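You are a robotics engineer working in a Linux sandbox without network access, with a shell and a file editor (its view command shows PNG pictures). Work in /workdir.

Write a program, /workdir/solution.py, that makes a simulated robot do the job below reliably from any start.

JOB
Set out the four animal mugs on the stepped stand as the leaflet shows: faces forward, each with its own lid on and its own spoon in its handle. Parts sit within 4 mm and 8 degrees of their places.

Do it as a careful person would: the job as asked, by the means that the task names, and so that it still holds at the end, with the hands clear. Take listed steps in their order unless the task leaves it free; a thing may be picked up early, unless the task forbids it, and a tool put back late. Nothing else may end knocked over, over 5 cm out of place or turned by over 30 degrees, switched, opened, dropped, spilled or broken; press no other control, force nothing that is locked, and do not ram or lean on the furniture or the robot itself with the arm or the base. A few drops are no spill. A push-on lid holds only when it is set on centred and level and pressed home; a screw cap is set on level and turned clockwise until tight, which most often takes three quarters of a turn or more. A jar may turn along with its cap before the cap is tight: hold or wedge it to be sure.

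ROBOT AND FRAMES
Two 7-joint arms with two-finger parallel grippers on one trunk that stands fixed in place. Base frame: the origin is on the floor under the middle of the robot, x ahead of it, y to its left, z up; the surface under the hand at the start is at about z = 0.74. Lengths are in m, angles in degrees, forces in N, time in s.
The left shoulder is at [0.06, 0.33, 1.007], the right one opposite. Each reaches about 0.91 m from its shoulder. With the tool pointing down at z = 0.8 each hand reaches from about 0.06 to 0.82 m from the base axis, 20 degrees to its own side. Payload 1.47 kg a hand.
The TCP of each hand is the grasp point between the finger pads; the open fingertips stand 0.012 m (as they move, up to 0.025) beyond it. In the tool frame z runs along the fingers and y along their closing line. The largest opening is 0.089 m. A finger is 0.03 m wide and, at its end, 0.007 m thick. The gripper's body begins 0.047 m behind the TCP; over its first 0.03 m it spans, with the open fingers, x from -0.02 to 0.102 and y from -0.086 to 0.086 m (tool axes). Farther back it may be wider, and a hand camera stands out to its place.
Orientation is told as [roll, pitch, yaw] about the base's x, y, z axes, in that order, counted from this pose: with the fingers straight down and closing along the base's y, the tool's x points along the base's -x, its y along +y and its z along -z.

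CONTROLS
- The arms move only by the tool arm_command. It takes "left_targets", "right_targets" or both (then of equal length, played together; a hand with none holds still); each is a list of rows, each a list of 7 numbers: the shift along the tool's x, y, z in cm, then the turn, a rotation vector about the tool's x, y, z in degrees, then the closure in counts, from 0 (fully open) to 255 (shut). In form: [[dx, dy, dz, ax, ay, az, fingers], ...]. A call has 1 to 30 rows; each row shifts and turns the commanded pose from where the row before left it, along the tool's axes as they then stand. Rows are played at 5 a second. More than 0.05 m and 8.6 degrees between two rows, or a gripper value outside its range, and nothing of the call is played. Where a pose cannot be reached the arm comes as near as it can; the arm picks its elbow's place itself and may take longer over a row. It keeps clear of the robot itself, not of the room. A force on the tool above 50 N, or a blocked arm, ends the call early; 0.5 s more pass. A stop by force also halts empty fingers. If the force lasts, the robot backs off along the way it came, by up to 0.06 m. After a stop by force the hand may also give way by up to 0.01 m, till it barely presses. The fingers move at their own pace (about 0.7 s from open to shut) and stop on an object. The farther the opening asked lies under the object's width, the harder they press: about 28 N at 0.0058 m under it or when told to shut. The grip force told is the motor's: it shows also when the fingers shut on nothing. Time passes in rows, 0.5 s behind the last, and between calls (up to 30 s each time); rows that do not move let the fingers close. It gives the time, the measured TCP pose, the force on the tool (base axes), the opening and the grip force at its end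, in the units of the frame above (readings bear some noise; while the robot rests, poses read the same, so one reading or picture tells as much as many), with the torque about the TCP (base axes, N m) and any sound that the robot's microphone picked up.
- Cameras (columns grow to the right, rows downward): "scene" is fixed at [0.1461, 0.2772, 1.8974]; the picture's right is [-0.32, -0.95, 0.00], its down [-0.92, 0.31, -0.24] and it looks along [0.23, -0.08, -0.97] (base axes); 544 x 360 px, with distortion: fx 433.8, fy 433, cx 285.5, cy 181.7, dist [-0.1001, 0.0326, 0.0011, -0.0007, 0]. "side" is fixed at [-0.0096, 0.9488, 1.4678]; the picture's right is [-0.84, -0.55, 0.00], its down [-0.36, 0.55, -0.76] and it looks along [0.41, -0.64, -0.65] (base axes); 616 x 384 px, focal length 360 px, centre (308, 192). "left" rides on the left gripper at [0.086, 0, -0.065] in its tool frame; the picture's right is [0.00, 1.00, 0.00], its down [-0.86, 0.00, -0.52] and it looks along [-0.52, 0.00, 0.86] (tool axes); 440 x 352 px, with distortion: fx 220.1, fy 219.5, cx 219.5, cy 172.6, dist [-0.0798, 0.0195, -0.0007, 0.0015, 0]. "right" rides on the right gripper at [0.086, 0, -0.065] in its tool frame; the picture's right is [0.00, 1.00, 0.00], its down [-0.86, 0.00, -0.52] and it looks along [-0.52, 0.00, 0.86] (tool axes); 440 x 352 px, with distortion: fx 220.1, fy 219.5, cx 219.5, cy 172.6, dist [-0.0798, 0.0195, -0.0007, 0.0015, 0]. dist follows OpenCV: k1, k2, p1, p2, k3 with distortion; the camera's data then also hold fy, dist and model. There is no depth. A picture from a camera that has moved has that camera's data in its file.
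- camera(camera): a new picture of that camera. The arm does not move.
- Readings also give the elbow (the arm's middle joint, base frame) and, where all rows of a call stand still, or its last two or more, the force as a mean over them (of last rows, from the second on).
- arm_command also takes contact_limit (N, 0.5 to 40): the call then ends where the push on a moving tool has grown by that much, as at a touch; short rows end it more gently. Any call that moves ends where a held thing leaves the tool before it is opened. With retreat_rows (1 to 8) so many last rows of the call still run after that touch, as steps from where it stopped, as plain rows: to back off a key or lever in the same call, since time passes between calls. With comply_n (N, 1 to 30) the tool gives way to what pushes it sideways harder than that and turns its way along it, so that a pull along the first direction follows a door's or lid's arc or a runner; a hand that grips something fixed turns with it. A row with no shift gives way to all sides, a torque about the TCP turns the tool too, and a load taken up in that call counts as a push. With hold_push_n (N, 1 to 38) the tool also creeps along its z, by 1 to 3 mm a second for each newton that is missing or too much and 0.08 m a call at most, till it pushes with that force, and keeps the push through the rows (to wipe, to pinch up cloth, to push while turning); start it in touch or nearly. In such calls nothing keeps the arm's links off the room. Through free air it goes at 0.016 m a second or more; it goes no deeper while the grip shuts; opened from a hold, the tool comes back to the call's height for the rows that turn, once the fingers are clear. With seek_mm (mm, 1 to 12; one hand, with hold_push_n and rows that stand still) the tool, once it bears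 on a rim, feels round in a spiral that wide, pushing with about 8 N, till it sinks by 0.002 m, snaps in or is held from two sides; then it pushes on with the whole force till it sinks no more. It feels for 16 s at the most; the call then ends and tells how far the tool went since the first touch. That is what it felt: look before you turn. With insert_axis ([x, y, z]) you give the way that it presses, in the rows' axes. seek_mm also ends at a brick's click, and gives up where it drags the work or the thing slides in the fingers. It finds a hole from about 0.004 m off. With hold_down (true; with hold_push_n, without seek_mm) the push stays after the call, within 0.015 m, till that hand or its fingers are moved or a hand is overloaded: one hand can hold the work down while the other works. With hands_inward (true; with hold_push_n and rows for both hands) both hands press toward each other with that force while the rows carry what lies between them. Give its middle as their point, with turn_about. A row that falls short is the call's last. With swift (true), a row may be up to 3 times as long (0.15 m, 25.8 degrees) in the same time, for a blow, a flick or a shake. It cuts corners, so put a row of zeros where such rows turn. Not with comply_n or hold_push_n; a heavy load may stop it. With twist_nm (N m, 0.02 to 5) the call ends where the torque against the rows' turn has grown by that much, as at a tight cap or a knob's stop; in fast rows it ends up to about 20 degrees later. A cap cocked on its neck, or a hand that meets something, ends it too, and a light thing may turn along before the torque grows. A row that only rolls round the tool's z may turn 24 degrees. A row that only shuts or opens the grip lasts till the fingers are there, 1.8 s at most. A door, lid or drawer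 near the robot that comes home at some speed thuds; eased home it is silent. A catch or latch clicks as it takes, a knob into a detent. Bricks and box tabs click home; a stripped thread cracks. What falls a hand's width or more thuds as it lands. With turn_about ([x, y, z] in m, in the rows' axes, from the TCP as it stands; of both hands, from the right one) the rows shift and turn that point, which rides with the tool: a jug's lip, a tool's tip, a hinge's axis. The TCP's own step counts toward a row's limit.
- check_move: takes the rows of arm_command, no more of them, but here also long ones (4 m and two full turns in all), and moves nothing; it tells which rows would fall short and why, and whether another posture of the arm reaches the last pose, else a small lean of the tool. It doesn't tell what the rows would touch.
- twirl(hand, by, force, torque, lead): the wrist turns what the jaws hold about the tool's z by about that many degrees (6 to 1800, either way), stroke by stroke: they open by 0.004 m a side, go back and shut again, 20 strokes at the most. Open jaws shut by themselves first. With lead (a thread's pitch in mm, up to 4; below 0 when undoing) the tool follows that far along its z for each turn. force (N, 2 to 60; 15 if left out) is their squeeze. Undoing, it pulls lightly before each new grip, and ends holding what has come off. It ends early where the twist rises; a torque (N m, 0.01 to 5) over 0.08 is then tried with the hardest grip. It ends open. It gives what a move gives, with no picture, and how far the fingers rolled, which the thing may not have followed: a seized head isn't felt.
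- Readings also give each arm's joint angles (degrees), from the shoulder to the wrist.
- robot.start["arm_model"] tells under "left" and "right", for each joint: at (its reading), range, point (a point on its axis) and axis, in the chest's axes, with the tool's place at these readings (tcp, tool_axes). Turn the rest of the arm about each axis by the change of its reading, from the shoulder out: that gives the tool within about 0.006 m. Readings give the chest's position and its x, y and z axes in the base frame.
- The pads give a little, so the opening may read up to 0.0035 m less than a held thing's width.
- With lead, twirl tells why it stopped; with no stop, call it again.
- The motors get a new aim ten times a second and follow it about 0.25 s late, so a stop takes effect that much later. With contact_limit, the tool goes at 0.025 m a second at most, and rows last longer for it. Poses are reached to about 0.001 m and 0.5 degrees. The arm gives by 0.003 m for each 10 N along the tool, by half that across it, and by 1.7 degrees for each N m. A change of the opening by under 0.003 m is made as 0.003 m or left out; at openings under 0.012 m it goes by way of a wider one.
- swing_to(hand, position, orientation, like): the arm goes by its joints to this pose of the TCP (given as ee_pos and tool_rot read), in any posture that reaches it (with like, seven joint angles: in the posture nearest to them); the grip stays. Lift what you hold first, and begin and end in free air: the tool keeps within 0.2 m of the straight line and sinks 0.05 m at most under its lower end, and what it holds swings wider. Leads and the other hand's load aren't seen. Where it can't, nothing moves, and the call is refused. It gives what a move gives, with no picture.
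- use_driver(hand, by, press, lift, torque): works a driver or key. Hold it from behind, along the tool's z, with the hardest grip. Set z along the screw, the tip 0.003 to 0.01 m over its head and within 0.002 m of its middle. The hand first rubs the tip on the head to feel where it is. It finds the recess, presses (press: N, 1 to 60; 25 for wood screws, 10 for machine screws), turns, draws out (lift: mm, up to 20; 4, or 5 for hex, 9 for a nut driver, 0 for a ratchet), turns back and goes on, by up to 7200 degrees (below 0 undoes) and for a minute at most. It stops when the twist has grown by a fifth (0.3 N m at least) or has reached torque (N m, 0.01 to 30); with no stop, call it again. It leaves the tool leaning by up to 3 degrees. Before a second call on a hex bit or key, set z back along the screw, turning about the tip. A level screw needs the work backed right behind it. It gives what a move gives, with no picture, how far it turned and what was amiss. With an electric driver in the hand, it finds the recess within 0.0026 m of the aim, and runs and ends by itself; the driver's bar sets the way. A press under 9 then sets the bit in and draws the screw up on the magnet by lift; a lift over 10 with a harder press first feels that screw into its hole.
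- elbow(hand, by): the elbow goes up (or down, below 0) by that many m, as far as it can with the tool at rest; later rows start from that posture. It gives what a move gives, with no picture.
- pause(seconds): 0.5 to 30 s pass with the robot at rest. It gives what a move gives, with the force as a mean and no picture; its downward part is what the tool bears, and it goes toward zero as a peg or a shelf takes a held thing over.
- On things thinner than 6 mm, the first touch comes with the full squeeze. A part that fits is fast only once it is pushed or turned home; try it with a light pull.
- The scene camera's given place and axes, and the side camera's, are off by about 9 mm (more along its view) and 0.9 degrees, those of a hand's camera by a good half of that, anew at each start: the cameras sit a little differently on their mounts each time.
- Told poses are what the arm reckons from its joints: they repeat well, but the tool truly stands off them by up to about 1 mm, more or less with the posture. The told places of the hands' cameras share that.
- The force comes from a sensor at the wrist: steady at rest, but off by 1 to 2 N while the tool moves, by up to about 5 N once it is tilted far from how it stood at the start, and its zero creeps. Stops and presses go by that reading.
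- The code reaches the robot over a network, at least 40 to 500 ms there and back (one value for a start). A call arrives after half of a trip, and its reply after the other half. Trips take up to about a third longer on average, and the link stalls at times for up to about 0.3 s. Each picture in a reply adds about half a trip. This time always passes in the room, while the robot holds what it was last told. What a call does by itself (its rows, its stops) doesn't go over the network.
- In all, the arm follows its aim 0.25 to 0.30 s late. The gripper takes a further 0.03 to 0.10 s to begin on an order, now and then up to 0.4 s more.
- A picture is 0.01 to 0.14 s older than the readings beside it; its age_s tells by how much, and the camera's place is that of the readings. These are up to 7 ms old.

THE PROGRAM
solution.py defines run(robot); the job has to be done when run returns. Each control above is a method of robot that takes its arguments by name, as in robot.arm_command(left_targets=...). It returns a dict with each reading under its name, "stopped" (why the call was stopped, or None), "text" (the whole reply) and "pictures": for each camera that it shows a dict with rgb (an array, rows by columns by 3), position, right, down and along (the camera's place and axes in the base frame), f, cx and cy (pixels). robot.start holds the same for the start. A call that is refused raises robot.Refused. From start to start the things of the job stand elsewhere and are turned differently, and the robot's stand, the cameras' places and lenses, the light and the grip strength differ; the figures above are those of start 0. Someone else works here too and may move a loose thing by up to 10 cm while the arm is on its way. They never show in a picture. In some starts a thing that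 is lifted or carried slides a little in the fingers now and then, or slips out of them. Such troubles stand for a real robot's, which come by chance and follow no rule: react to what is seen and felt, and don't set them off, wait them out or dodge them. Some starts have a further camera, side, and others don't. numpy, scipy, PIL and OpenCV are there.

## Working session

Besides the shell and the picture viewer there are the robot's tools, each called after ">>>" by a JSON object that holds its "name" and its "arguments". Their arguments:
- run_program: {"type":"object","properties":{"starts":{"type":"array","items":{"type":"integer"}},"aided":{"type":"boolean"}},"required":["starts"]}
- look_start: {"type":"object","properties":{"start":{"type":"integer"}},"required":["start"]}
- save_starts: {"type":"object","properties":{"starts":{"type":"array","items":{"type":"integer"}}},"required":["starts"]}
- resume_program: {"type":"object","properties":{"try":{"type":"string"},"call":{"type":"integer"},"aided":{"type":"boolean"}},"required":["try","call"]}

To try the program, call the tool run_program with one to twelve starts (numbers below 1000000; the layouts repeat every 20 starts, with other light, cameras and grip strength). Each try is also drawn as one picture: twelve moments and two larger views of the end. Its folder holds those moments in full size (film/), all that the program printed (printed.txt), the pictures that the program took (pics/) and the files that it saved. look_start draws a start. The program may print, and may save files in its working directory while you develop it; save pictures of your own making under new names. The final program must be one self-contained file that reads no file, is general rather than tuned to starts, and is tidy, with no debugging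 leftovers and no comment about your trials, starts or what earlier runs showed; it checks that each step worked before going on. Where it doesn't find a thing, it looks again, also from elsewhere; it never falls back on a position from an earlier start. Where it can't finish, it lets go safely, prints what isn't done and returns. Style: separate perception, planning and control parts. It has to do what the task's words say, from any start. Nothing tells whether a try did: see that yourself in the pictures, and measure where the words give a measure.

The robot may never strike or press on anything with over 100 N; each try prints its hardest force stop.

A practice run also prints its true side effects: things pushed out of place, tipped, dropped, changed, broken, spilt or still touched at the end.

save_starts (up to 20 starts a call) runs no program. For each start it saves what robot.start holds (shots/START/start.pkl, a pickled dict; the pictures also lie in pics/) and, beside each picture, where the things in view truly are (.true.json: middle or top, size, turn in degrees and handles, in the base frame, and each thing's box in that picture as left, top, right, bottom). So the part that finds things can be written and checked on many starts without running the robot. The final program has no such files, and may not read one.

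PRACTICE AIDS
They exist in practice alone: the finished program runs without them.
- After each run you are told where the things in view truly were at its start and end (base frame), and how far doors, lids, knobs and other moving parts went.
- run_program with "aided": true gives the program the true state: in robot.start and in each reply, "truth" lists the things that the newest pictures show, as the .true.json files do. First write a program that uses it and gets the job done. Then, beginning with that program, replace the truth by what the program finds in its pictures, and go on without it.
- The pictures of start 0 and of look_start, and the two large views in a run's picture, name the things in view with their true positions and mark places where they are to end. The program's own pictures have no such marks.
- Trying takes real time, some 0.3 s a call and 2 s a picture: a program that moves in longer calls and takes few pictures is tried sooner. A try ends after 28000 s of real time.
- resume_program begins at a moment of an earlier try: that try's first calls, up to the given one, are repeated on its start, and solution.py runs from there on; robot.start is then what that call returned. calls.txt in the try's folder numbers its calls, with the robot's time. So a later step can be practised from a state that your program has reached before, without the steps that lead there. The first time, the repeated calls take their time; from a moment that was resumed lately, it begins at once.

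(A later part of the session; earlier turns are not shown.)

```bash
cd /workdir && cat src/a_geometry.py
```

```text
"""Set out four animal mugs, with their lids and spoons, on the stepped stand.

Parts: geometry (poses, shapes, the display), perception (models fitted to the
hand cameras' pictures), planning (reach, clearance, grasps), control (the
hands) and the job that ties them together. Units are metres and radians.
"""
import collections
import contextlib
import functools
import itertools
from dataclasses import dataclass, field, replace

import cv2
import numpy as np
from scipy.ndimage import gaussian_filter1d
from scipy.optimize import linear_sum_assignment
from scipy.spatial import ConvexHull
from scipy.spatial.transform import Rotation

# =============================================================================
# Geometry
# =============================================================================

DEG = np.pi / 180
UP = np.array([0.0, 0.0, 1.0])


def shift(x=0.0, y=0.0, z=0.0):
    pose = np.eye(4)
    pose[:3, 3] = x, y, z
    return pose


def turn(x=0.0, y=0.0, z=0.0):
    """The pose that turns by the given rotation vector."""
    pose = np.eye(4)
    pose[:3, :3] = cv2.Rodrigues(np.array([x, y, z], float))[0]
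    return pose


def upright(x, y, z, yaw):
    return shift(x, y, z) @ turn(z=yaw)


def nudge(step):
    """The pose of a six-vector: shift, then rotation vector."""
    return shift(*step[:3]) @ turn(*step[3:])


def inverse(pose):
    return np.linalg.inv(pose)


def carry(pose, points):
    """Points given in the frame of a pose (or of a stack of poses), in its parent frame."""
    return points @ np.swapaxes(pose[..., :3, :3], -1, -2) + (
        pose[..., None, :3, 3] if np.ndim(points) > 1 else pose[..., :3, 3])


def rotvec_of(pose):
    return Rotation.from_matrix(pose[..., :3, :3]).as_rotvec()


def yaw_of(pose):
    return np.arctan2(pose[1, 0] - pose[0, 1], pose[0, 0] + pose[1, 1])


def tilt_of(pose):
    return np.arccos(np.clip(pose[2, 2], -1, 1))


def apart(a, b):
    """Distance and angle between two poses."""
    between = inverse(a) @ b
    return np.linalg.norm(between[:3, 3]), np.linalg.norm(rotvec_of(between))


def level_error(goal, pose, arm=0.0):
    """How far a pose is off a goal sideways, at its origin or at the end of an arm along its x."""
    points = np.array([[0, 0, 0], [arm, 0, 0]])
    return np.linalg.norm((carry(inverse(goal) @ pose, points) - points)[:, :2], axis=1).max()


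def blend(a, b, fractions):
    """Poses on the straight way from a to b."""
    axis = rotvec_of(inverse(a) @ b)
    return np.array([shift(*(f * (b - a)[:3, 3])) @ a @ turn(*(f * axis)) for f in fractions])


def wrap(angle):
    return (angle + np.pi) % (2 * np.pi) - np.pi


def unit(vectors):
    return vectors / np.maximum(np.linalg.norm(vectors, axis=-1, keepdims=True), 1e-12)


def grid(*axes):
    return np.stack(np.meshgrid(*axes, indexing="ij"), -1).reshape(-1, len(axes))


def circle(x, y, z, radius, count):
    angles = np.arange(count) * 2 * np.pi / count
    return np.c_[x + radius * np.cos(angles), y + radius * np.sin(angles), np.full(count, z)]


# A part's frame has its origin under its middle, x to the viewer's right (where
# the handle is) and its face toward -y. The stand's frame is laid out alike.
TABLE = 0.74
PART_KINDS = ("mug", "lid", "spoon")
ANIMALS = ("frog", "bunny", "koala", "fox")  # in the leaflet's order: upper step first
LOW_STEP, HIGH_STEP = 0.024, 0.062
RINGS = {"bunny": (-0.095, 0.060, HIGH_STEP), "frog": (0.060, 0.060, HIGH_STEP),
         "fox": (-0.095, -0.055, LOW_STEP), "koala": (0.060, -0.055, LOW_STEP)}
RING_RADII = (0.036, 0.0425)
STAND_HALF, RISER = (0.1498, 0.1148), 0.0052  # the riser is where the upper step begins
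STEP_EDGES = (0.0225, 0.0606)  # the heights at which the steps' bevelled edges show
MUG_HEIGHT, MUG_RADIUS, MUG_BORE = 0.072, 0.037, 0.033
TUBE_X, TUBE_TOP, TUBE_RADIUS, TUBE_BORE = 0.064, 0.068, 0.0085, 0.0042
LID_RADIUS, LID_EDGE, LID_SEAT = 0.039, 0.0107, 0.065
KNOB_RADIUS, KNOB_TOP = 0.0085, 0.037
PLUG_RADIUS, PLUG_HEIGHT = 0.030, 0.007  # the pale part of a lid that goes into the mug
SPOON_LENGTH, SPOON_SEAT, SPOON_LEAN = 0.110, 0.020, 1.7 * DEG  # it leans so in the block
SOCKET_FLOOR, SOCKET_TOP, SOCKETS = 0.008, 0.036, (-0.078, -0.026, 0.026, 0.078)
LEAFLET_SIZE, LEAFLET_LEAN = (0.42, 0.305), 29.8 * DEG
CARTON_SIZE = (0.26, 0.17, 0.12)
NEAT = 0.5  # the share of the allowed error up to which a part is left as it is


def lid_on_edge(tilt):
    """The pose of a lid that rests on its rim with its top tilted toward y, its middle above the origin."""
    return shift(z=LID_RADIUS * np.sin(tilt) + 0.0018 * abs(np.cos(tilt))) @ turn(x=-tilt) @ shift(z=-0.009)


# While a part lies fallen over, a thing of another kind stands in for it. FALLEN gives the part's own kind, and its
# pose in that thing's frame: either the part's own frame, or one that lies level with y from its foot to its top.
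LID_LAID = lid_on_edge(142 * DEG)  # it rests on its rim and its knob
SPOON_LAID = shift(0, -SPOON_LENGTH / 2, 0.0035) @ turn(x=-90 * DEG)
MUG_LAID = shift(0, -MUG_HEIGHT / 2, MUG_RADIUS) @ turn(x=-90 * DEG)
MUG_ROLL = np.arcsin((MUG_RADIUS - TUBE_RADIUS) / TUBE_X)  # it rolls until it rests on its handle
FALLEN = {"lying spoon": ("spoon", SPOON_LAID), "face-up mug": ("mug", MUG_LAID @ turn(z=MUG_ROLL)),
          "face-down mug": ("mug", MUG_LAID @ turn(z=np.pi - MUG_ROLL)),
          "askew lid": ("lid", np.eye(4)), "upturned lid": ("lid", LID_LAID)}
LOOSE_LIDS = ("askew lid", "upturned lid")


def slab(x, y, z, rounding=0.0, frame=np.eye(4)):
    """A solid over the given spans whose upright edges are rounded."""
    spans = np.array([x, y, z], float)
    return frame @ shift(*spans.mean(1)), np.diff(spans)[:, 0] / 2, rounding


def drum(radius, z, x=0.0):
    return slab((x - radius, x + radius), (-radius, radius), z, radius)


SOLIDS = {
    "mug": [drum(MUG_RADIUS, (0, MUG_HEIGHT)),
            slab((0.03, TUBE_X + TUBE_RADIUS), (-TUBE_RADIUS, TUBE_RADIUS), (0.01, TUBE_TOP), 0.008)],
    "lid": [drum(LID_RADIUS, (0.006, 0.015)), drum(KNOB_RADIUS, (0, KNOB_TOP)),
            slab((0.02, 0.04), (-0.005, 0.005), (0.012, 0.042), 0.004),
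            slab((-0.04, -0.02), (-0.005, 0.005), (0.012, 0.042), 0.004)],
    "spoon": [drum(0.0035, (0, 0.08)), slab((-0.012, 0.012), (-0.004, 0.004), (0.075, SPOON_LENGTH))],
    "stand": [slab((-0.15, 0.15), (-0.115, 0.115), (0, LOW_STEP)),
              slab((-0.15, 0.15), (0.005, 0.115), (0, HIGH_STEP))],
    "block": [slab((-0.105, 0.105), (-0.028, 0.028), (0, 0.014)),
              slab((-0.09, 0.09), (-0.012, 0.012), (0, SOCKET_TOP), 0.012)],
    "leaflet": [slab((-0.215, 0.215), (-0.005, 0.2), (0, LEAFLET_SIZE[1]), 0, turn(x=-LEAFLET_LEAN))],
    "carton": [slab((-0.135, 0.135), (0, CARTON_SIZE[1]), (0, CARTON_SIZE[2]))],
    "arm base": [drum(0.075, (-0.27, -0.06)), drum(0.12, (-0.06, 0.3))],
}
SOLIDS.update({kind: [(laid @ frame, half, rounding) for frame, half, rounding in SOLIDS[sort]]
               for kind, (sort, laid) in FALLEN.items()})


def clearance(points, things, table=True):
    """For each set of points (the last but one axis), its distance from the things and the table."""
    gap = np.minimum(points[..., 2] - TABLE if table else np.ones(points.shape[:-1]), 0.06)
    for thing in things:
        for frame, half, rounding in SOLIDS[thing.kind]:
            pose = thing.pose @ frame
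            near = ((points - pose[:3, 3]) ** 2).sum(-1) < (np.linalg.norm(half) + 0.06) ** 2
            over = np.abs((points[near] - pose[:3, 3]) @ pose[:3, :3]) - half
            flat = over[:, :2] + rounding
            flat = np.linalg.norm(np.maximum(flat, 0), axis=1) + np.minimum(flat.max(1), 0) - rounding
            both = np.c_[flat, over[:, 2]]
            gap[near] = np.minimum(gap[near], np.linalg.norm(np.maximum(both, 0), axis=1)
                                   + np.minimum(both.max(1), 0))
    return gap.min(-1)


@dataclass(eq=False)
class Thing:
    kind: str
    animal: str = None
    pose: np.ndarray = None  # None while its place is unknown

    @property
    def sort(self):
        """Its kind, whether it stands or lies."""
        return FALLEN[self.kind][0] if self.kind in FALLEN else self.kind

    @property
    def laid(self):
        """The pose, in its frame, of the part that it stands in for."""
        return FALLEN[self.kind][1] if self.kind in FALLEN else np.eye(4)

    def __str__(self):
        return f"{self.animal} {self.kind}" if self.animal else self.kind


class World:
    """What is known of the things on the table."""

    def __init__(self, shoulders):
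        self.shoulders = np.array(shoulders)
        self.parts = [Thing(kind, animal) for kind in PART_KINDS for animal in ANIMALS]
        self.stand, self.block = Thing("stand"), Thing("block")
        self.leaflet, self.carton = Thing("leaflet"), Thing("carton")
        self.things = self.parts + [self.stand, self.block, self.leaflet, self.carton]
        self.things += [Thing(kind, animal) for kind in FALLEN for animal in ANIMALS]
        self.things += [Thing("arm base", pose=shift(*shoulder)) for shoulder in shoulders]
        self.first_spots = []  # where the things stood at first

    def part(self, kind, animal):
        return next(t for t in self.things if (t.kind, t.animal) == (kind, animal))

    def known(self, without=()):
        return [t for t in self.things if t.pose is not None and t not in without]

    def missing(self):
        """The things whose place is unknown. A part's is known if it stands or lies somewhere."""
        found = {(t.sort, t.animal) for t in self.known()}
        return [t for t in self.things if (t.sort, t.animal) not in found]

    def spots(self):
        return [t.pose[:2, 3] for t in self.known() if t.kind != "arm base"]

    def stand_in(self, part):
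        """A part itself or, if it has fallen over, the thing that stands in for it."""
        return next(t for t in self.known() if (t.sort, t.animal) == (part.kind, part.animal))

    def base_of(self, part):
        """The thing that a part is set on."""
        return self.stand if part.kind == "mug" else self.part("mug", part.animal)

    def goal_of(self, part):
        seat = {"mug": RINGS[part.animal], "lid": (0, 0, LID_SEAT), "spoon": (TUBE_X, 0, SPOON_SEAT)}
        return self.base_of(part).pose @ shift(*seat[part.kind])

    def misfit(self, part):
        """How far a part is from its place, as a share of what is allowed; a mug's handle counts too."""
        if part.pose is None or self.base_of(part).pose is None:
            return np.inf
        goal = self.goal_of(part)
        off = np.hypot(level_error(goal, part.pose, TUBE_X * (part.kind == "mug")), (part.pose - goal)[2, 3])
        return max(off / 0.004, abs(yaw_of(inverse(goal) @ part.pose)) / (8 * DEG))

    def support(self, part, pose):
        """The thing on or in which a part at a pose rests; None for the table."""
        for thing in self.known([part]):
            if thing.kind in ("mug", "block", "stand") and thing.kind != part.kind and clearance(
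                    pose[None, :3, 3], [thing], table=False) < 0.006:
                return thing
        return None

    def on_display(self, thing):
        """Whether a thing rests on the stand, or on a mug that does."""
        holder = self.support(thing, thing.pose) if thing.animal else None
        return holder is not None and (holder is self.stand or self.on_display(holder))

    def riders(self, thing):
        return [p for p in self.parts if p.pose is not None and self.support(p, p.pose) is thing]

    def mugs_around(self, thing):
        """The standing mugs close to a thing, the nearest first."""
        gaps = {mug: clearance(thing.pose[None, :3, 3], [mug], table=False)
                for mug in self.known([thing]) if mug.kind == "mug"}
        return sorted((mug for mug in gaps if gaps[mug] < 0.06), key=gaps.get)

    def empty_handles(self):
        """The poses that a spoon would have in the handles that hold none."""
        return [mug.pose @ shift(TUBE_X, 0, SPOON_SEAT) for mug in self.known()
                if mug.kind == "mug" and all(rider.kind != "spoon" for rider in self.riders(mug))]

    def empty_sockets(self):
        """The poses that a spoon would have in the block's sockets that hold none."""
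        seats = [self.block.pose @ shift(x, 0, SOCKET_FLOOR) for x in SOCKETS if self.block.pose is not None]
        return [seat for seat in seats if all(apart(seat, spoon.pose)[0] > 0.02 for spoon in self.riders(self.block))]

    def move(self, thing, pose):
        """Corrects the pose of a thing, together with what rests on it."""
        for rider in self.riders(thing):
            self.move(rider, pose @ inverse(thing.pose) @ rider.pose)
        thing.pose = pose


class Setback(Exception):
    """A step did not work out; the job looks again and makes a new plan."""


class Refusal(Setback):
    """The robot refused a move, so nothing moved."""


class NoWay(Setback):
    """A part cannot be taken as things stand."""


class Astray(Setback):
    """A thing does not seem to be where it was believed to be; it is to be sought near there, or near a pose."""

    def __init__(self, thing, near=None):
        super().__init__(f"the {thing} was not as expected")
        self.thing, self.spot = thing, (thing.pose if near is None else near)[:2, 3]


# The hand. FINGERS_DOWN is the tool's orientation at roll, pitch and yaw zero.
FINGERS_DOWN = np.diag([-1.0, 1.0, -1.0, 1.0])
CAMERA_TILT = 31.1 * DEG
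CAMERA_ON_TOOL = shift(0.086, 0, -0.065) @ turn(y=-CAMERA_TILT) @ turn(z=90 * DEG)
WIDE_OPEN = 0.0889
ARM_REACH = 0.8  # over the table, from a shoulder


def tip_reach(opening):
    """How far the fingertips stand beyond the TCP; they swing out as they close."""
    return np.sqrt(0.055 ** 2 - (0.035465 - (WIDE_OPEN - opening) / 2) ** 2) - 0.030039


# A finger's cross-section: outward from its pad and along the tool from its tip.
FINGER_OUTLINE = [(0, 0), (0.007, 0), (0, -0.012), (0.008, -0.012), (0, -0.024), (0.011, -0.024), (0, -0.037),
                  (0.014, -0.035), (0.023, -0.043), (0.032, -0.051), (0.042, -0.059), (0.042, -0.075),
                  (0.016, -0.055)]


def finger_points(opening, side, section=FINGER_OUTLINE):
    return np.array([(x, side * (opening / 2 + y), tip_reach(opening) + z)
                     for y, z in section for x in (-0.015, -0.005, 0.005, 0.015)])
```

```bash
cd /workdir && ls runs | tail -20; cat rec.sh; cat dev_wrap.py; cat dev_slip.py; ls runs/043_start429 | head; grep -n "force" runs/043_start429/dev.txt | grep -v "contact" | head -20
```

```text
039_start406
039_start407
039_start413
040_start400
040_start402
040_start403
040_start413
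041_start401
041_start402
041_start405
041_start406
041_start407
042_start401
042_start406
043_start420
043_start423
043_start426
043_start429
043_start432
043_start435
for d in runs/$1*; do echo == $d; grep -E "SLIP|LANDED|FIND|SETBACK|STOP|not level|(askew lid|upturned lid|lying spoon|face-[a-z]+ mug) (left|right)|RELAY|Error|PRINT" $d/dev.txt | sed 's/  */ /g' | cut -c1-150 | uniq; done


# ---------------- development logging (not part of the final program) ----------------
import pickle, sys, time, traceback, builtins
np.set_printoptions(precision=1,suppress=True,linewidth=200)
_out=open('dev.txt','w')
def log(*a): builtins.print(*a,file=_out,flush=True)
def print(*a): builtins.print(*a); log('PRINT',*a)
def _six(T): return np.r_[1000*T[:3,3],np.degrees(rotvec_of(T))]
def _stack():
    f=sys._getframe(2); names=[]; part=None
    while f:
        n=f.f_code.co_name
        if n in('overlook','comb','survey','find_again','study_lid','study_spoon','review','reach_for','watch','set_down','put_back','move','set_out','verify','lift','find_loose','rescue','put_aside','search'): names.append(n)
        if n=='set_out': part=f.f_locals.get('part')
        f=f.f_back
    return (str(part).replace(' ','_')+':' if part else '')+'/'.join(n for n in names[::-1] if n!='set_out')
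class Rec:
    def __init__(s,robot):
        s.robot=robot; s.start=robot.start; s.Refused=robot.Refused; s.log=[]; s.truth={}; s.last=robot.start; s.n=0; s.note(robot.start); s.job=None; s.fresh=[]
    def note(s,r):
        for t in r.get('truth',[]) or []: s.truth[t['name']]=t
    def __getattr__(s,name):
        def f(**k):
            try: r=getattr(s.robot,name)(**k)
            except s.Refused as e: s.n+=1; log('  REFUSED',s.n,_stack(),str(e)[:150]); raise
            s.n+=1; s.note(r)
            if name=='camera':
                pic=dict(r['pictures'][k['camera']]); pic['rgb']=cv2.imencode('.png',pic['rgb'])[1]; s.fresh=[t['name'] for t in r.get('truth',[]) or []]
                s.log.append(dict(tag=_stack(),side=k['camera'],pic=pic,truth=dict(s.truth),fresh=s.fresh,call=s.n,read={a:b for a,b in s.last.items() if a not in('pictures','text','truth','arm_model')},
                    aim=s.job.rig.hands[k['camera']].aim,belief={(t.kind,t.animal):t.pose for t in s.job.world.things},mounts={a:(c.mount,c.wood,c.calibrated) for a,c in s.job.rig.perception.cameras.items()}))
            else:
                s.last=r
                if r['stopped'] and not ('as much as was asked' in r['stopped'] and 'set_down' in _stack()): log('  STOP',s.n,_stack(),r['stopped'][:200])
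            return r
        return f
    def err(s,thing):
        if thing.kind=='lying spoon' and thing.pose is not None:
            ts=[t for n,t in s.truth.items() if NAMES.get(n)==('spoon',thing.animal)]
            return f"dc{1000*(carry(thing.pose@SPOON_LAID,np.array([0,0,.055]))-ts[0]['centre'])} yaw{yaw_of(thing.pose)/DEG:.0f}/{ts[0]['yaw']} tilt{ts[0]['tilt']}" if ts else ''
        if thing.kind in LOOSE_LIDS and thing.pose is not None:
            ts=[t for n,t in s.truth.items() if NAMES.get(n)==('lid',thing.animal)]
            return f"dc{1000*(carry(thing.pose@thing.laid,np.array([0,0,ts[0]['size'][2]/2]))-ts[0]['centre'])} tilt{tilt_of(thing.pose@thing.laid)/DEG:.0f}/{ts[0]['tilt']}" if ts else ''
        if thing.kind in FALLEN and thing.pose is not None:
            ts=[t for n,t in s.truth.items() if NAMES.get(n)==('mug',thing.animal)]
            return f"dc{1000*(carry(thing.pose@FALLEN[thing.kind][1],np.array([.0175,0,.036]))-ts[0]['centre'])} dh{1000*(carry(thing.pose@FALLEN[thing.kind][1],np.array([.064,0,.039]))-ts[0]['handles'][0])} tilt{ts[0]['tilt']}" if ts else ''
        ts=[t for n,t in s.truth.items() if NAMES.get(n)==(thing.kind,thing.animal)]
        if not ts or thing.pose is None: return ''
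        P=thing.pose
        if thing.kind=='spoon': P=P@shift(z=.055); P=upright(P[0,3],P[1,3],P[2,3]-.055,yaw_of(P))
        e=_six(inverse(truth_pose(ts[0]))@P); return f"err{e[[0,1,2,5]]}"+(f" TILT{ts[0]['tilt']}" if ts[0]['tilt']>2 else '')+('' if ts[0]['name'] in s.fresh else ' (old)')
R=None
def _wrap(cls,name,after):
    orig=getattr(cls,name)
    def f(self,*a,**k):
        pre=[x.pose if isinstance(x,Thing) else None for x in a]
        try: r=orig(self,*a,**k)
        except Setback as e:
            if name in('move','study','survey'): log(f'  SETBACK {name} n{R.n} p{len(R.log)-1}:',e)
            raise
        after(self,r,pre,*a,**k); return r
    setattr(cls,name,f)
_m=[0]
def _refine(self,r,pre,*a,**k): _m[0]=r
_wrap(Perception,'refine',_refine)
def _at(): return f'n{R.n} p{len(R.log)-1}'
_wrap(Perception,'measure',lambda s,r,pre,views,t,doubts=None: log(f"  {_at()} measure {t} {'ok' if r else 'FAIL'} m{_m[0]:.2f} d{_six(inverse(pre[1])@t.pose)[[0,1,5]]} {R.err(t)}"))
_wrap(Perception,'measure_nudge',lambda s,r,pre,view,t,sp: log(f"  {_at()} nudge {t} d{_six(inverse(pre[1])@t.pose)[[0,1,5]]} misfit{s.world.misfit(t):.2f} {R.err(t)}"))
_wrap(Perception,'measure_mouth',lambda s,r,pre,view,t: log(f"  {_at()} base {t} d{_six(inverse(pre[1])@t.pose)[[0,1,5]]} {R.err(t)}"))
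_wrap(Perception,'belies',lambda s,r,pre,view,t: r and log(f'  {_at()} BELIES {t} FAIL m{s.match([view],t,0.003):.2f} {R.err(t)}'))
def _shows(s,r,pre,views,t):
    if views and sys._getframe(2).f_code.co_name not in('measure','<genexpr>','find_spoons','choose') or 'review' in _stack(): log(f"  {_at()} shows {t} {'ok' if r else 'FAIL'} m{s.match(views,t,0.003):.2f}"+(f" g{glaze_share(views,t,s.world.known()):.2f}" if t.animal else '')+f" {R.err(t)}"+(' review' if 'review' in _stack() else ''))
_wrap(Perception,'shows',_shows)
_ms=mark_strengths
def mark_strengths(*a):
    r=_ms(*a); log(f"  {_at()} marks {a[1]}",[round(float(x),2) for x in r]); return r
_choose=Perception.choose
def _choose2(s,views,t,peaks,*a,**k):
    r=_choose(s,views,t,peaks,*a,**k); log(f"  {_at()} choose {t}",sorted([round(float(p[0]),2) for p in peaks])[::-1][:3],f"m{s.match(best_views(views,t,5),t):.2f}" if r else 'none'); return r
Perception.choose=_choose2
_wrap(Perception,'measure_held',lambda s,r,pre,view,t,tool: log(f"  {_at()} held {t} m{s.match([view],t):.2f} d{_six(inverse(pre[1])@t.pose)} togoal{_six(inverse(s.world.goal_of(t))@t.pose) if t.kind in PART_KINDS else ''} {R.err(t)}"))
_wrap(Perception,'find_missing',lambda s,r,pre,views,around=None: log(f"  {_at()} find_missing({len(views)}) still missing:",[str(t) for t in s.world.missing() if t.kind not in FALLEN]))
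_wrap(Planner,'transfer',lambda s,r,pre,part,goal,h: log(f"{part} {r.side} grasp{np.round(Rotation.from_matrix((r.grasp.tool@FINGERS_DOWN)[:3,:3]).as_euler('xyz',degrees=True))} w{r.grasp.width} cost{r.cost:.1f}"+('' if any(r.goal is g for g in goal) else ' RELAY'),'t',R.last['t']))
def _survey(s,r,pre):
    log('survey',_at(),'glare',{k:round(float(v),2) for k,v in s.rig.glare.items()},[_six(c.mount) for c in s.perception.cameras.values()])
    log('   ',' | '.join(f"{t} {R.err(t).replace(' (old)','')}" for t in s.world.things if R.err(t)))
_wrap(Scout,'survey',_survey)
_wrap(Scout,'study',lambda *a: None)
_wrap(Scout,'find_again',lambda s,r,pre,t,spot: log(f"  {_at()} FIND_AGAIN {t}",('NOT FOUND' if t in s.world.missing() else 'OTHER WAY UP') if t.pose is None else f"d{_six(inverse(pre[0])@t.pose) if pre[0] is not None else ''} {R.err(t)}"))
_wrap(Handler,'move',lambda s,r,pre,t,goal: log(f"  {_at()} placed {t}"+(f" togoal{_six(inverse(s.world.goal_of(t))@t.pose)[[0,1,2,5]]}" if t.kind in PART_KINDS else '')))
_wrap(Perception,'find_loose_lid',lambda s,r,pre,views,lid,mid: log(f"  {_at()} FIND_LOOSE {lid} at{1000*mid}",(f"{s.world.stand_in(lid)} {R.err(s.world.stand_in(lid))}" if r else 'no')))
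_wrap(Perception,'lies_level',lambda s,r,pre,views,lid: r or log(f"  {_at()} FAIL not level {lid} {R.err(lid)}"))
_wrap(Perception,'measure_knock',lambda s,r,pre,views,t: apart(pre[1],t.pose)[0]>0.0024 and log(f"  {_at()} FAIL KNOCKED {t} d{_six(inverse(pre[1])@t.pose)[[0,1,5]]} {R.err(t)}"))
_wrap(Rig,'look_at',lambda s,r,pre,*a: r or log(f'  {_at()} NOVIEW',_stack()))
_init=Job.__init__
def _init2(self,robot): _init(self,robot); robot.job=self
Job.__init__=_init2
_run=run
_jr=Job.run
def _jr2(self):
    try: _jr(self)
    except Exception: log(traceback.format_exc()); raise
Job.run=_jr2
def run(robot):
    global R
    R=Rec(robot); t0=time.process_time()
    try: _run(R)
    except Exception: print(traceback.format_exc())
    log('end',_at(),'t',R.last['t'],'cpu',round(time.process_time()-t0))
    if R.truth:
        P=truth_poses(R.truth.values()); w=World([])
        for t in w.things: t.pose=P.get((t.kind,t.animal))
        log('TRUE',' | '.join(f"{t} {_six(inverse(w.goal_of(t))@t.pose)[[0,1,2,5]]}" for t in w.parts))
    pickle.dump((robot.start,R.log),open('log.pkl','wb'))

# dev test: parts are let go on their way, so that their recovery is exercised
_SORTS=('mug',); _P=0.7; _RANGE=(0.35,0.97); _GATHER=False
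_slipped=set(); _fly=Rig.fly; _rng=[None]; _last=[None]
def _fly2(self,hand,goal,load=None):
    if _rng[0] is None: _rng[0]=np.random.default_rng(int(abs(R.start['left_ee_pos'][0]*1e4+R.start['right_ee_pos'][1]*1e7)+R.start['pictures']['left']['rgb'].sum()))
    if load is not None and load.kind in _SORTS and load not in _slipped:
        _slipped.add(load)
        if _rng[0].random()<_P:
            points=np.vstack([hand_points(hand.width),carry(inverse(hand.pose)@load.pose,solid_points(load.kind))])
            corners=self.planner.route(hand.side,hand.aim,hand.joints,goal,points,[load])
            if corners[0][1] is None: hand.slide(corners[0][0],stride=0.04,rest=False)
            end=[j for p,j in corners if j is not None][-1]; j=hand.joints+_rng[0].uniform(*_RANGE)*(end-hand.joints)
            hand.swing(self.planner.arms[hand.side].forward(j[None])[0][0],j)
            grip=inverse(hand.pose)@load.pose
            hand.set_opening(min(WIDE_OPEN,hand.width+0.014)); hand.settle(); hand.set_opening(0)
            log('SLIP',load,_at(),hand.pose[:3,3]*1000); _last[0]=load
            load.pose=hand.pose@grip
    return _fly(self,hand,goal,load)
Rig.fly=_fly2
_fa=Scout.find_again
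def _fa2(self,thing,spot):
    if thing is not _last[0]: return _fa(self,thing,spot)
    _last[0]=None
    if not _GATHER:
        _fa(self,thing,spot)
        log('LANDED',[(t['name'],t['centre'],t['tilt']) for n,t in R.truth.items() if NAMES.get(n)==(thing.kind,thing.animal)]); return
    self.rig.rise(); views=[]; p0=len(R.log); self.forget(thing)
    for yaw in (0,90,180,270): views+=self.rig.look_at(Sight(np.append(spot,TABLE+0.06),yaw*DEG,62*DEG,0.32))
    t=[t for n,t in R.truth.items() if NAMES.get(n)==(thing.kind,thing.animal)][0]; p1=len(R.log)
    for yaw in (45,135,225,315): views+=self.rig.look_at(Sight(np.array(t['centre'])+_rng[0].normal(0,.005,3),yaw*DEG,62*DEG,0.24))
    log('CASE',thing.animal,thing.kind,p0,p1,len(R.log),t['centre'],t['tilt'])
Scout.find_again=_fa2
_soa=Job.set_out_all
def _soa2(self,kind,share):
    if PART_KINDS.index(kind)<=PART_KINDS.index(_SORTS[-1]): _soa(self,kind,share)
Job.set_out_all=_soa2
_ip=Job.in_place
Job.in_place=lambda self,part,share=1.0: PART_KINDS.index(part.kind)>PART_KINDS.index(_SORTS[-1]) or _ip(self,part,share)
calls.txt
dev.txt
film
film.png
log.pkl
pics
printed.txt
solution.py
149:  STOP 323 koala_mug:move/set_down stopped in row 2 (left hand): the force on the tool passed its limit at 50 N (the readings are from after the stop); the commanded pose is now the measured one
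300:  STOP 758 fox_mug:move/put_back stopped in row 7 (left hand): the force on the tool changed by as much as was asked; the commanded pose now lies on the row's line, as far along as the tool got
325:  STOP 831 fox_mug:move/put_back stopped in row 7 (left hand): the force on the tool changed by as much as was asked; the commanded pose now lies on the row's line, as far along as the tool got
```

```bash
cd /workdir && sed -n 95,175p runs/043_start429/dev.txt | cut -c1-190; sed -n 318,326p runs/043_start429/calls.txt | cut -c1-250
```

```text
  n178 p41 FIND_AGAIN frog mug d[-1.3 -3.7 -0.   0.  -0.   3.2] err[-5.4 -0.4  4.   2.5] TILT15
bunny mug left grasp[  0. -24. 150.] w0.073 cost2.5 t 356.3
  n181 p42 measure bunny mug ok m0.68 d[ 0.4 -0.3 -0.3] err[ 0.2 -0.   0.   0.1]
  n184 p43 measure bunny mug ok m0.53 d[-0.1 -0.8 -0.2] err[ 0.1 -0.8 -0.  -0.1]
  STOP 186 bunny_mug:move/lift stopped in row 5 (left hand): the held thing left the tool; the commanded pose is now the measured one
  SETBACK move n191 p43: the bunny mug was not as expected
  n199 p45 measure bunny mug ok m0.68 d[-4.1  3.7 -3. ] err[ 0.2  0.2 -0.   0.9]
  n199 p45 find_missing(2) still missing: []
  n199 p45 FIND_AGAIN bunny mug d[-4.1  3.7  0.  -0.  -0.  -3. ] err[ 0.2  0.2 -0.   0.9]
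bunny mug left grasp[  0. -24. 150.] w0.073 cost3.0 t 388.8
  n202 p46 measure bunny mug ok m0.70 d[ 0.  -0.5 -0.6] err[ 0.3 -0.3 -0.   0.3]
  n205 p47 measure bunny mug ok m0.55 d[ 0.1 -0.4 -0. ] err[ 0.4 -0.7 -0.   0.3]
SLIP bunny mug n212 p47 [432.4 341.3 920. ]
  SETBACK move n220 p47: the bunny mug was not as expected
  n229 p49 measure bunny mug FAIL m0.02 d[ 0. -0. -0.] err[ 194.6   54.8   28.  -114.7] TILT110
  n229 p49 choose bunny mug [0.87, 0.84, 0.8] none
  n229 p49 find_missing(2) still missing: ['bunny mug']
  n229 p49 choose bunny face-up mug [1.08, 1.07, 0.88] none
  n229 p49 choose bunny face-down mug [1.13, 1.06, 0.84] m0.44
  n229 p49 FIND_AGAIN bunny mug OTHER WAY UP
LANDED [('bunny mug', [0.421, 0.451, 0.779], 110)]
  n235 p51 measure bunny face-down mug FAIL m0.20 d[ 0. -0. -0.] dc[-2.5  7.7 -9.8] dh[-3.1 15.5 -7.5] tilt110
  SETBACK study n235 p51: the bunny face-down mug was not as expected
  n243 p53 measure bunny face-down mug ok m0.37 d[2.4 4.8 8.9] dc[ 0.1 10.  -9.8] dh[-0.5 11.2 -7.5] tilt110
  n243 p53 find_missing(2) still missing: []
  n243 p53 FIND_AGAIN bunny face-down mug d[ 2.4  4.8 -0.  -0.   0.   8.9] dc[ 0.1 10.  -9.8] dh[-0.5 11.2 -7.5] tilt110
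  n249 p55 BELIES frog mug FAIL m0.15 err[-5.4 -0.4  4.   2.5] TILT15
  SETBACK study n249 p55: the frog mug was not as expected
  n257 p57 measure stand ok m0.78 d[ 0.1  0.1 -0. ] err[ 0.5 -0.9  0.   0.3]
  n257 p57 measure frog mug ok m0.33 d[ 0.5  3.4 -2.8] err[-5.1  3.1  4.  -0.3] TILT15
  n257 p57 find_missing(2) still missing: []
  n257 p57 FIND_AGAIN frog mug d[ 0.5  3.4  0.  -0.   0.  -2.8] err[-5.1  3.1  4.  -0.3] TILT15
  n263 p59 measure bunny face-down mug FAIL m0.24 d[ 0.  0. -0.] dc[ 0.1 10.  -9.8] dh[-0.5 11.2 -7.5] tilt110
  SETBACK study n263 p59: the bunny face-down mug was not as expected
  n271 p61 measure bunny face-down mug ok m0.35 d[ 0.4  1.8 13.8] dc[ 1.2  8.2 -9.8] dh[ 2.4 -0.4 -7.5] tilt110
  n271 p61 find_missing(2) still missing: []
  n271 p61 FIND_AGAIN bunny face-down mug d[ 0.4  1.8 -0.   0.  -0.  13.8] dc[ 1.2  8.2 -9.8] dh[ 2.4 -0.4 -7.5] tilt110
  n278 p63 measure bunny face-down mug FAIL m0.17 d[ 0. -0. -0.] dc[ 1.2  8.2 -9.8] dh[ 2.4 -0.4 -7.5] tilt110
  SETBACK study n278 p63: the bunny face-down mug was not as expected
  n286 p65 measure bunny face-down mug ok m0.34 d[ 0.7 -0.5  0.1] dc[ 2.   8.  -9.8] dh[ 3.3 -0.8 -7.5] tilt110
  n286 p65 find_missing(2) still missing: []
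  n286 p65 FIND_AGAIN bunny face-down mug d[ 0.7 -0.5 -0.   0.  -0.   0.1] dc[ 2.   8.  -9.8] dh[ 3.3 -0.8 -7.5] tilt110
koala mug left grasp[0. 0. 0.] w0.073 cost0.6 t 531.2
  n289 p66 measure koala mug ok m0.54 d[-0.5  0.8 -0.7] err[-0.7 -0.3 -0.  -0.6]
  n292 p67 measure koala mug ok m0.58 d[ 0.2  0.3 -0.1] err[-0.5  0.1  0.  -0.7]
  STOP 294 koala_mug:move/lift stopped in row 5 (left hand): the held thing left the tool; the commanded pose is now the measured one
  SETBACK move n299 p67: the koala mug was not as expected
  n307 p69 measure koala mug ok m0.56 d[-3.6 -0.9  0.6] err[ 0.  -0.4  0.  -0.1]
  n307 p69 find_missing(2) still missing: []
  n307 p69 FIND_AGAIN koala mug d[-3.6 -0.9  0.  -0.   0.   0.6] err[ 0.  -0.4  0.  -0.1]
koala mug left grasp[0. 0. 0.] w0.073 cost1.1 t 564.5
  n311 p70 measure koala mug ok m0.54 d[-0.6  0.6 -0.2] err[-0.6  0.2  0.  -0.4]
  n314 p71 measure koala mug ok m0.59 d[ 0.1  0.1 -0.5] err[-0.4  0.3 -0.  -0.8]
SLIP koala mug n321 p71 [428.8 428.9 926.8]
  STOP 323 koala_mug:move/set_down stopped in row 2 (left hand): the force on the tool passed its limit at 50 N (the readings are from after the stop); the commanded pose is now the measured
  SETBACK move n328 p71: the koala mug was not as expected
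  n337 p73 measure koala mug FAIL m0.02 d[0. 0. 0.] err[ 246.8 -225.6    6.   102.2] TILT82
  n337 p73 choose koala mug [0.88, 0.87, 0.8] none
  n337 p73 find_missing(2) still missing: ['koala mug']
  n337 p73 choose koala face-up mug [1.04, 0.82, 0.76] m0.37
  n337 p73 choose koala face-down mug [1.03, 0.85, 0.75] none
  n337 p73 FIND_AGAIN koala mug OTHER WAY UP
LANDED [('koala mug', [0.392, 0.361, 0.795], 82)]
  n344 p75 measure stand ok m0.72 d[-0.1  0.2  0. ] err[ 0.5 -0.7  0.   0.3]
  n344 p75 measure koala face-up mug ok m0.35 d[-0.9 -1.9  2. ] dc[-1.1 -1.1 -1.8] dh[ 1.1  1.8 -3.5] tilt82
koala face-up mug left grasp[-0. 45. 90.] w0.074 cost3.4 t 625.6
  n348 p76 measure stand ok m0.70 d[-0.4 -0.5 -0. ] err[ 0.1 -1.1  0.   0.3]
  n348 p76 measure koala face-up mug ok m0.34 d[ 0.4 -3.9 -6. ] dc[ 1.6  3.8 -1.8] dh[ 6.1 10.3 -3.5] tilt82
  n351 p77 measure stand ok m0.68 d[-1.5  0.4  0. ] err[-1.4 -0.8  0.   0.3]
  n351 p77 measure koala face-up mug ok m0.42 d[0.4 1.  0.3] dc[ 0.6  3.2 -1.8] dh[ 5.   9.5 -3.5] tilt82
  n359 p78 held koala face-up mug m0.54 d[ 0.6  2.6 -2.   4.7 -0.2 -0. ] togoal dc[-1.5  3.6 -1.8] dh[-2.   3.5 -7.2] tilt8
  n363 p79 held koala face-up mug m0.25 d[0. 0. 0. 0. 0. 0.] togoal dc[-1.6  3.  -1.7] dh[-1.1  3.1 -6.6] tilt3
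  n367 p80 measure koala mug ok m0.50 d[-1.3 -1.9  1.1] err[0.3 0.9 0.  1.1]
  n370 p81 measure koala mug ok m0.53 d[-0.1  0.  -0.1] err[0.2 0.9 0.  1.1]
  n370 p81 placed koala face-up mug
koala mug left grasp[   0.    0. -150.] w0.073 cost2.6 t 665.1
  n373 p82 measure koala mug ok m0.52 d[ 0.3  0.  -0.5] err[ 0.5  1.  -0.   0.6]
  n376 p83 measure koala mug ok m0.54 d[-0.1 -0.5  0.1] err[0.4 0.5 0.  0.7]
  n384 p84 held koala mug m0.58 d[-0.1 -1.  -0.5 -0.6  0.1 -0.3] togoal[ 0.3 -1.1 29.8 -0.6  0.1 -0.2] err[ 0.  -1.3 -0.2  0.1]
  n384 p84 measure stand ok m0.75 d[1.9 0.1 0. ] err[ 0.5 -0.7  0.   0.3]
  n388 p85 held koala mug m0.59 d[-0.6 -0.1  0.3  0.   0.1 -0.2] togoal[-1.6 -0.2  0.5 -0.2  0.3 -0.4] err[-0.  -1.2  0.5 -0.1]
318 582.4 s swing_to
319 583.5 s arm_command
320 584.6 s pause
321 586.1 s arm_command
322 587.3 s swing_to
323 588.6 s arm_command
324 589.7 s pause
325 590.9 s pause
326 592.4 s arm_command
```

```bash
cd /workdir && for d in runs/*/; do if [ -f $d/dev.txt ] && ! grep -q "^SLIP" $d/dev.txt; then n=$(grep -c "left the tool" $d/dev.txt); echo "$(basename $d) $n"; fi; done | awk '{split($1,a,"_"); c[a[1]]++; s[a[1]]+=$2; if($2>0) w[a[1]]++} END{for(k in c) print k, c[k], s[k], w[k]+0}' | sort | tail -30; echo; for d in runs/*/; do if [ -f $d/dev.txt ] && ! grep -q "^SLIP" $d/dev.txt; then grep -H "left the tool" $d/dev.txt; fi; done | sed -E 's/.*STOP [0-9]+ [a-z]+_([a-z]+):([a-z_\/]+) .*/\1 \2/' | sort | uniq -c | sort -rn | head -20
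```

```text
010 4 0 0
011 12 2 1
012 2 0 0
013 10 2 2
014 10 0 0
015 2 0 0
019 12 2 2
020 2 2 1
021 2 0 0
022 12 1 1
023 12 2 2
024 12 5 5
025 2 2 1
027 12 2 1
028 12 1 1
029 12 5 4
031 1 0 0
032 4 0 0
033 2 0 0
034 1 0 0
035 1 0 0
036 3 2 1
037 3 0 0
039 1 3 1
040 1 0 0
041 1 0 0

     11 mug move/set_down
      7 mug move/lift
      6 lid move/lift
      3 lid move/set_down
      1 spoon move/set_down
      1 spoon move/lift
      1 runs/011_start113//dev.txt:STOP 66 frog_mug_at stopped in row 5 (left hand): the held thing left the tool; the commanded pose is now the measured one
      1 runs/011_start113//dev.txt:SETBACK the left hand was stopped: stopped in row 5 (left hand): the held thing left the tool; the commanded pose is now the measured one
```

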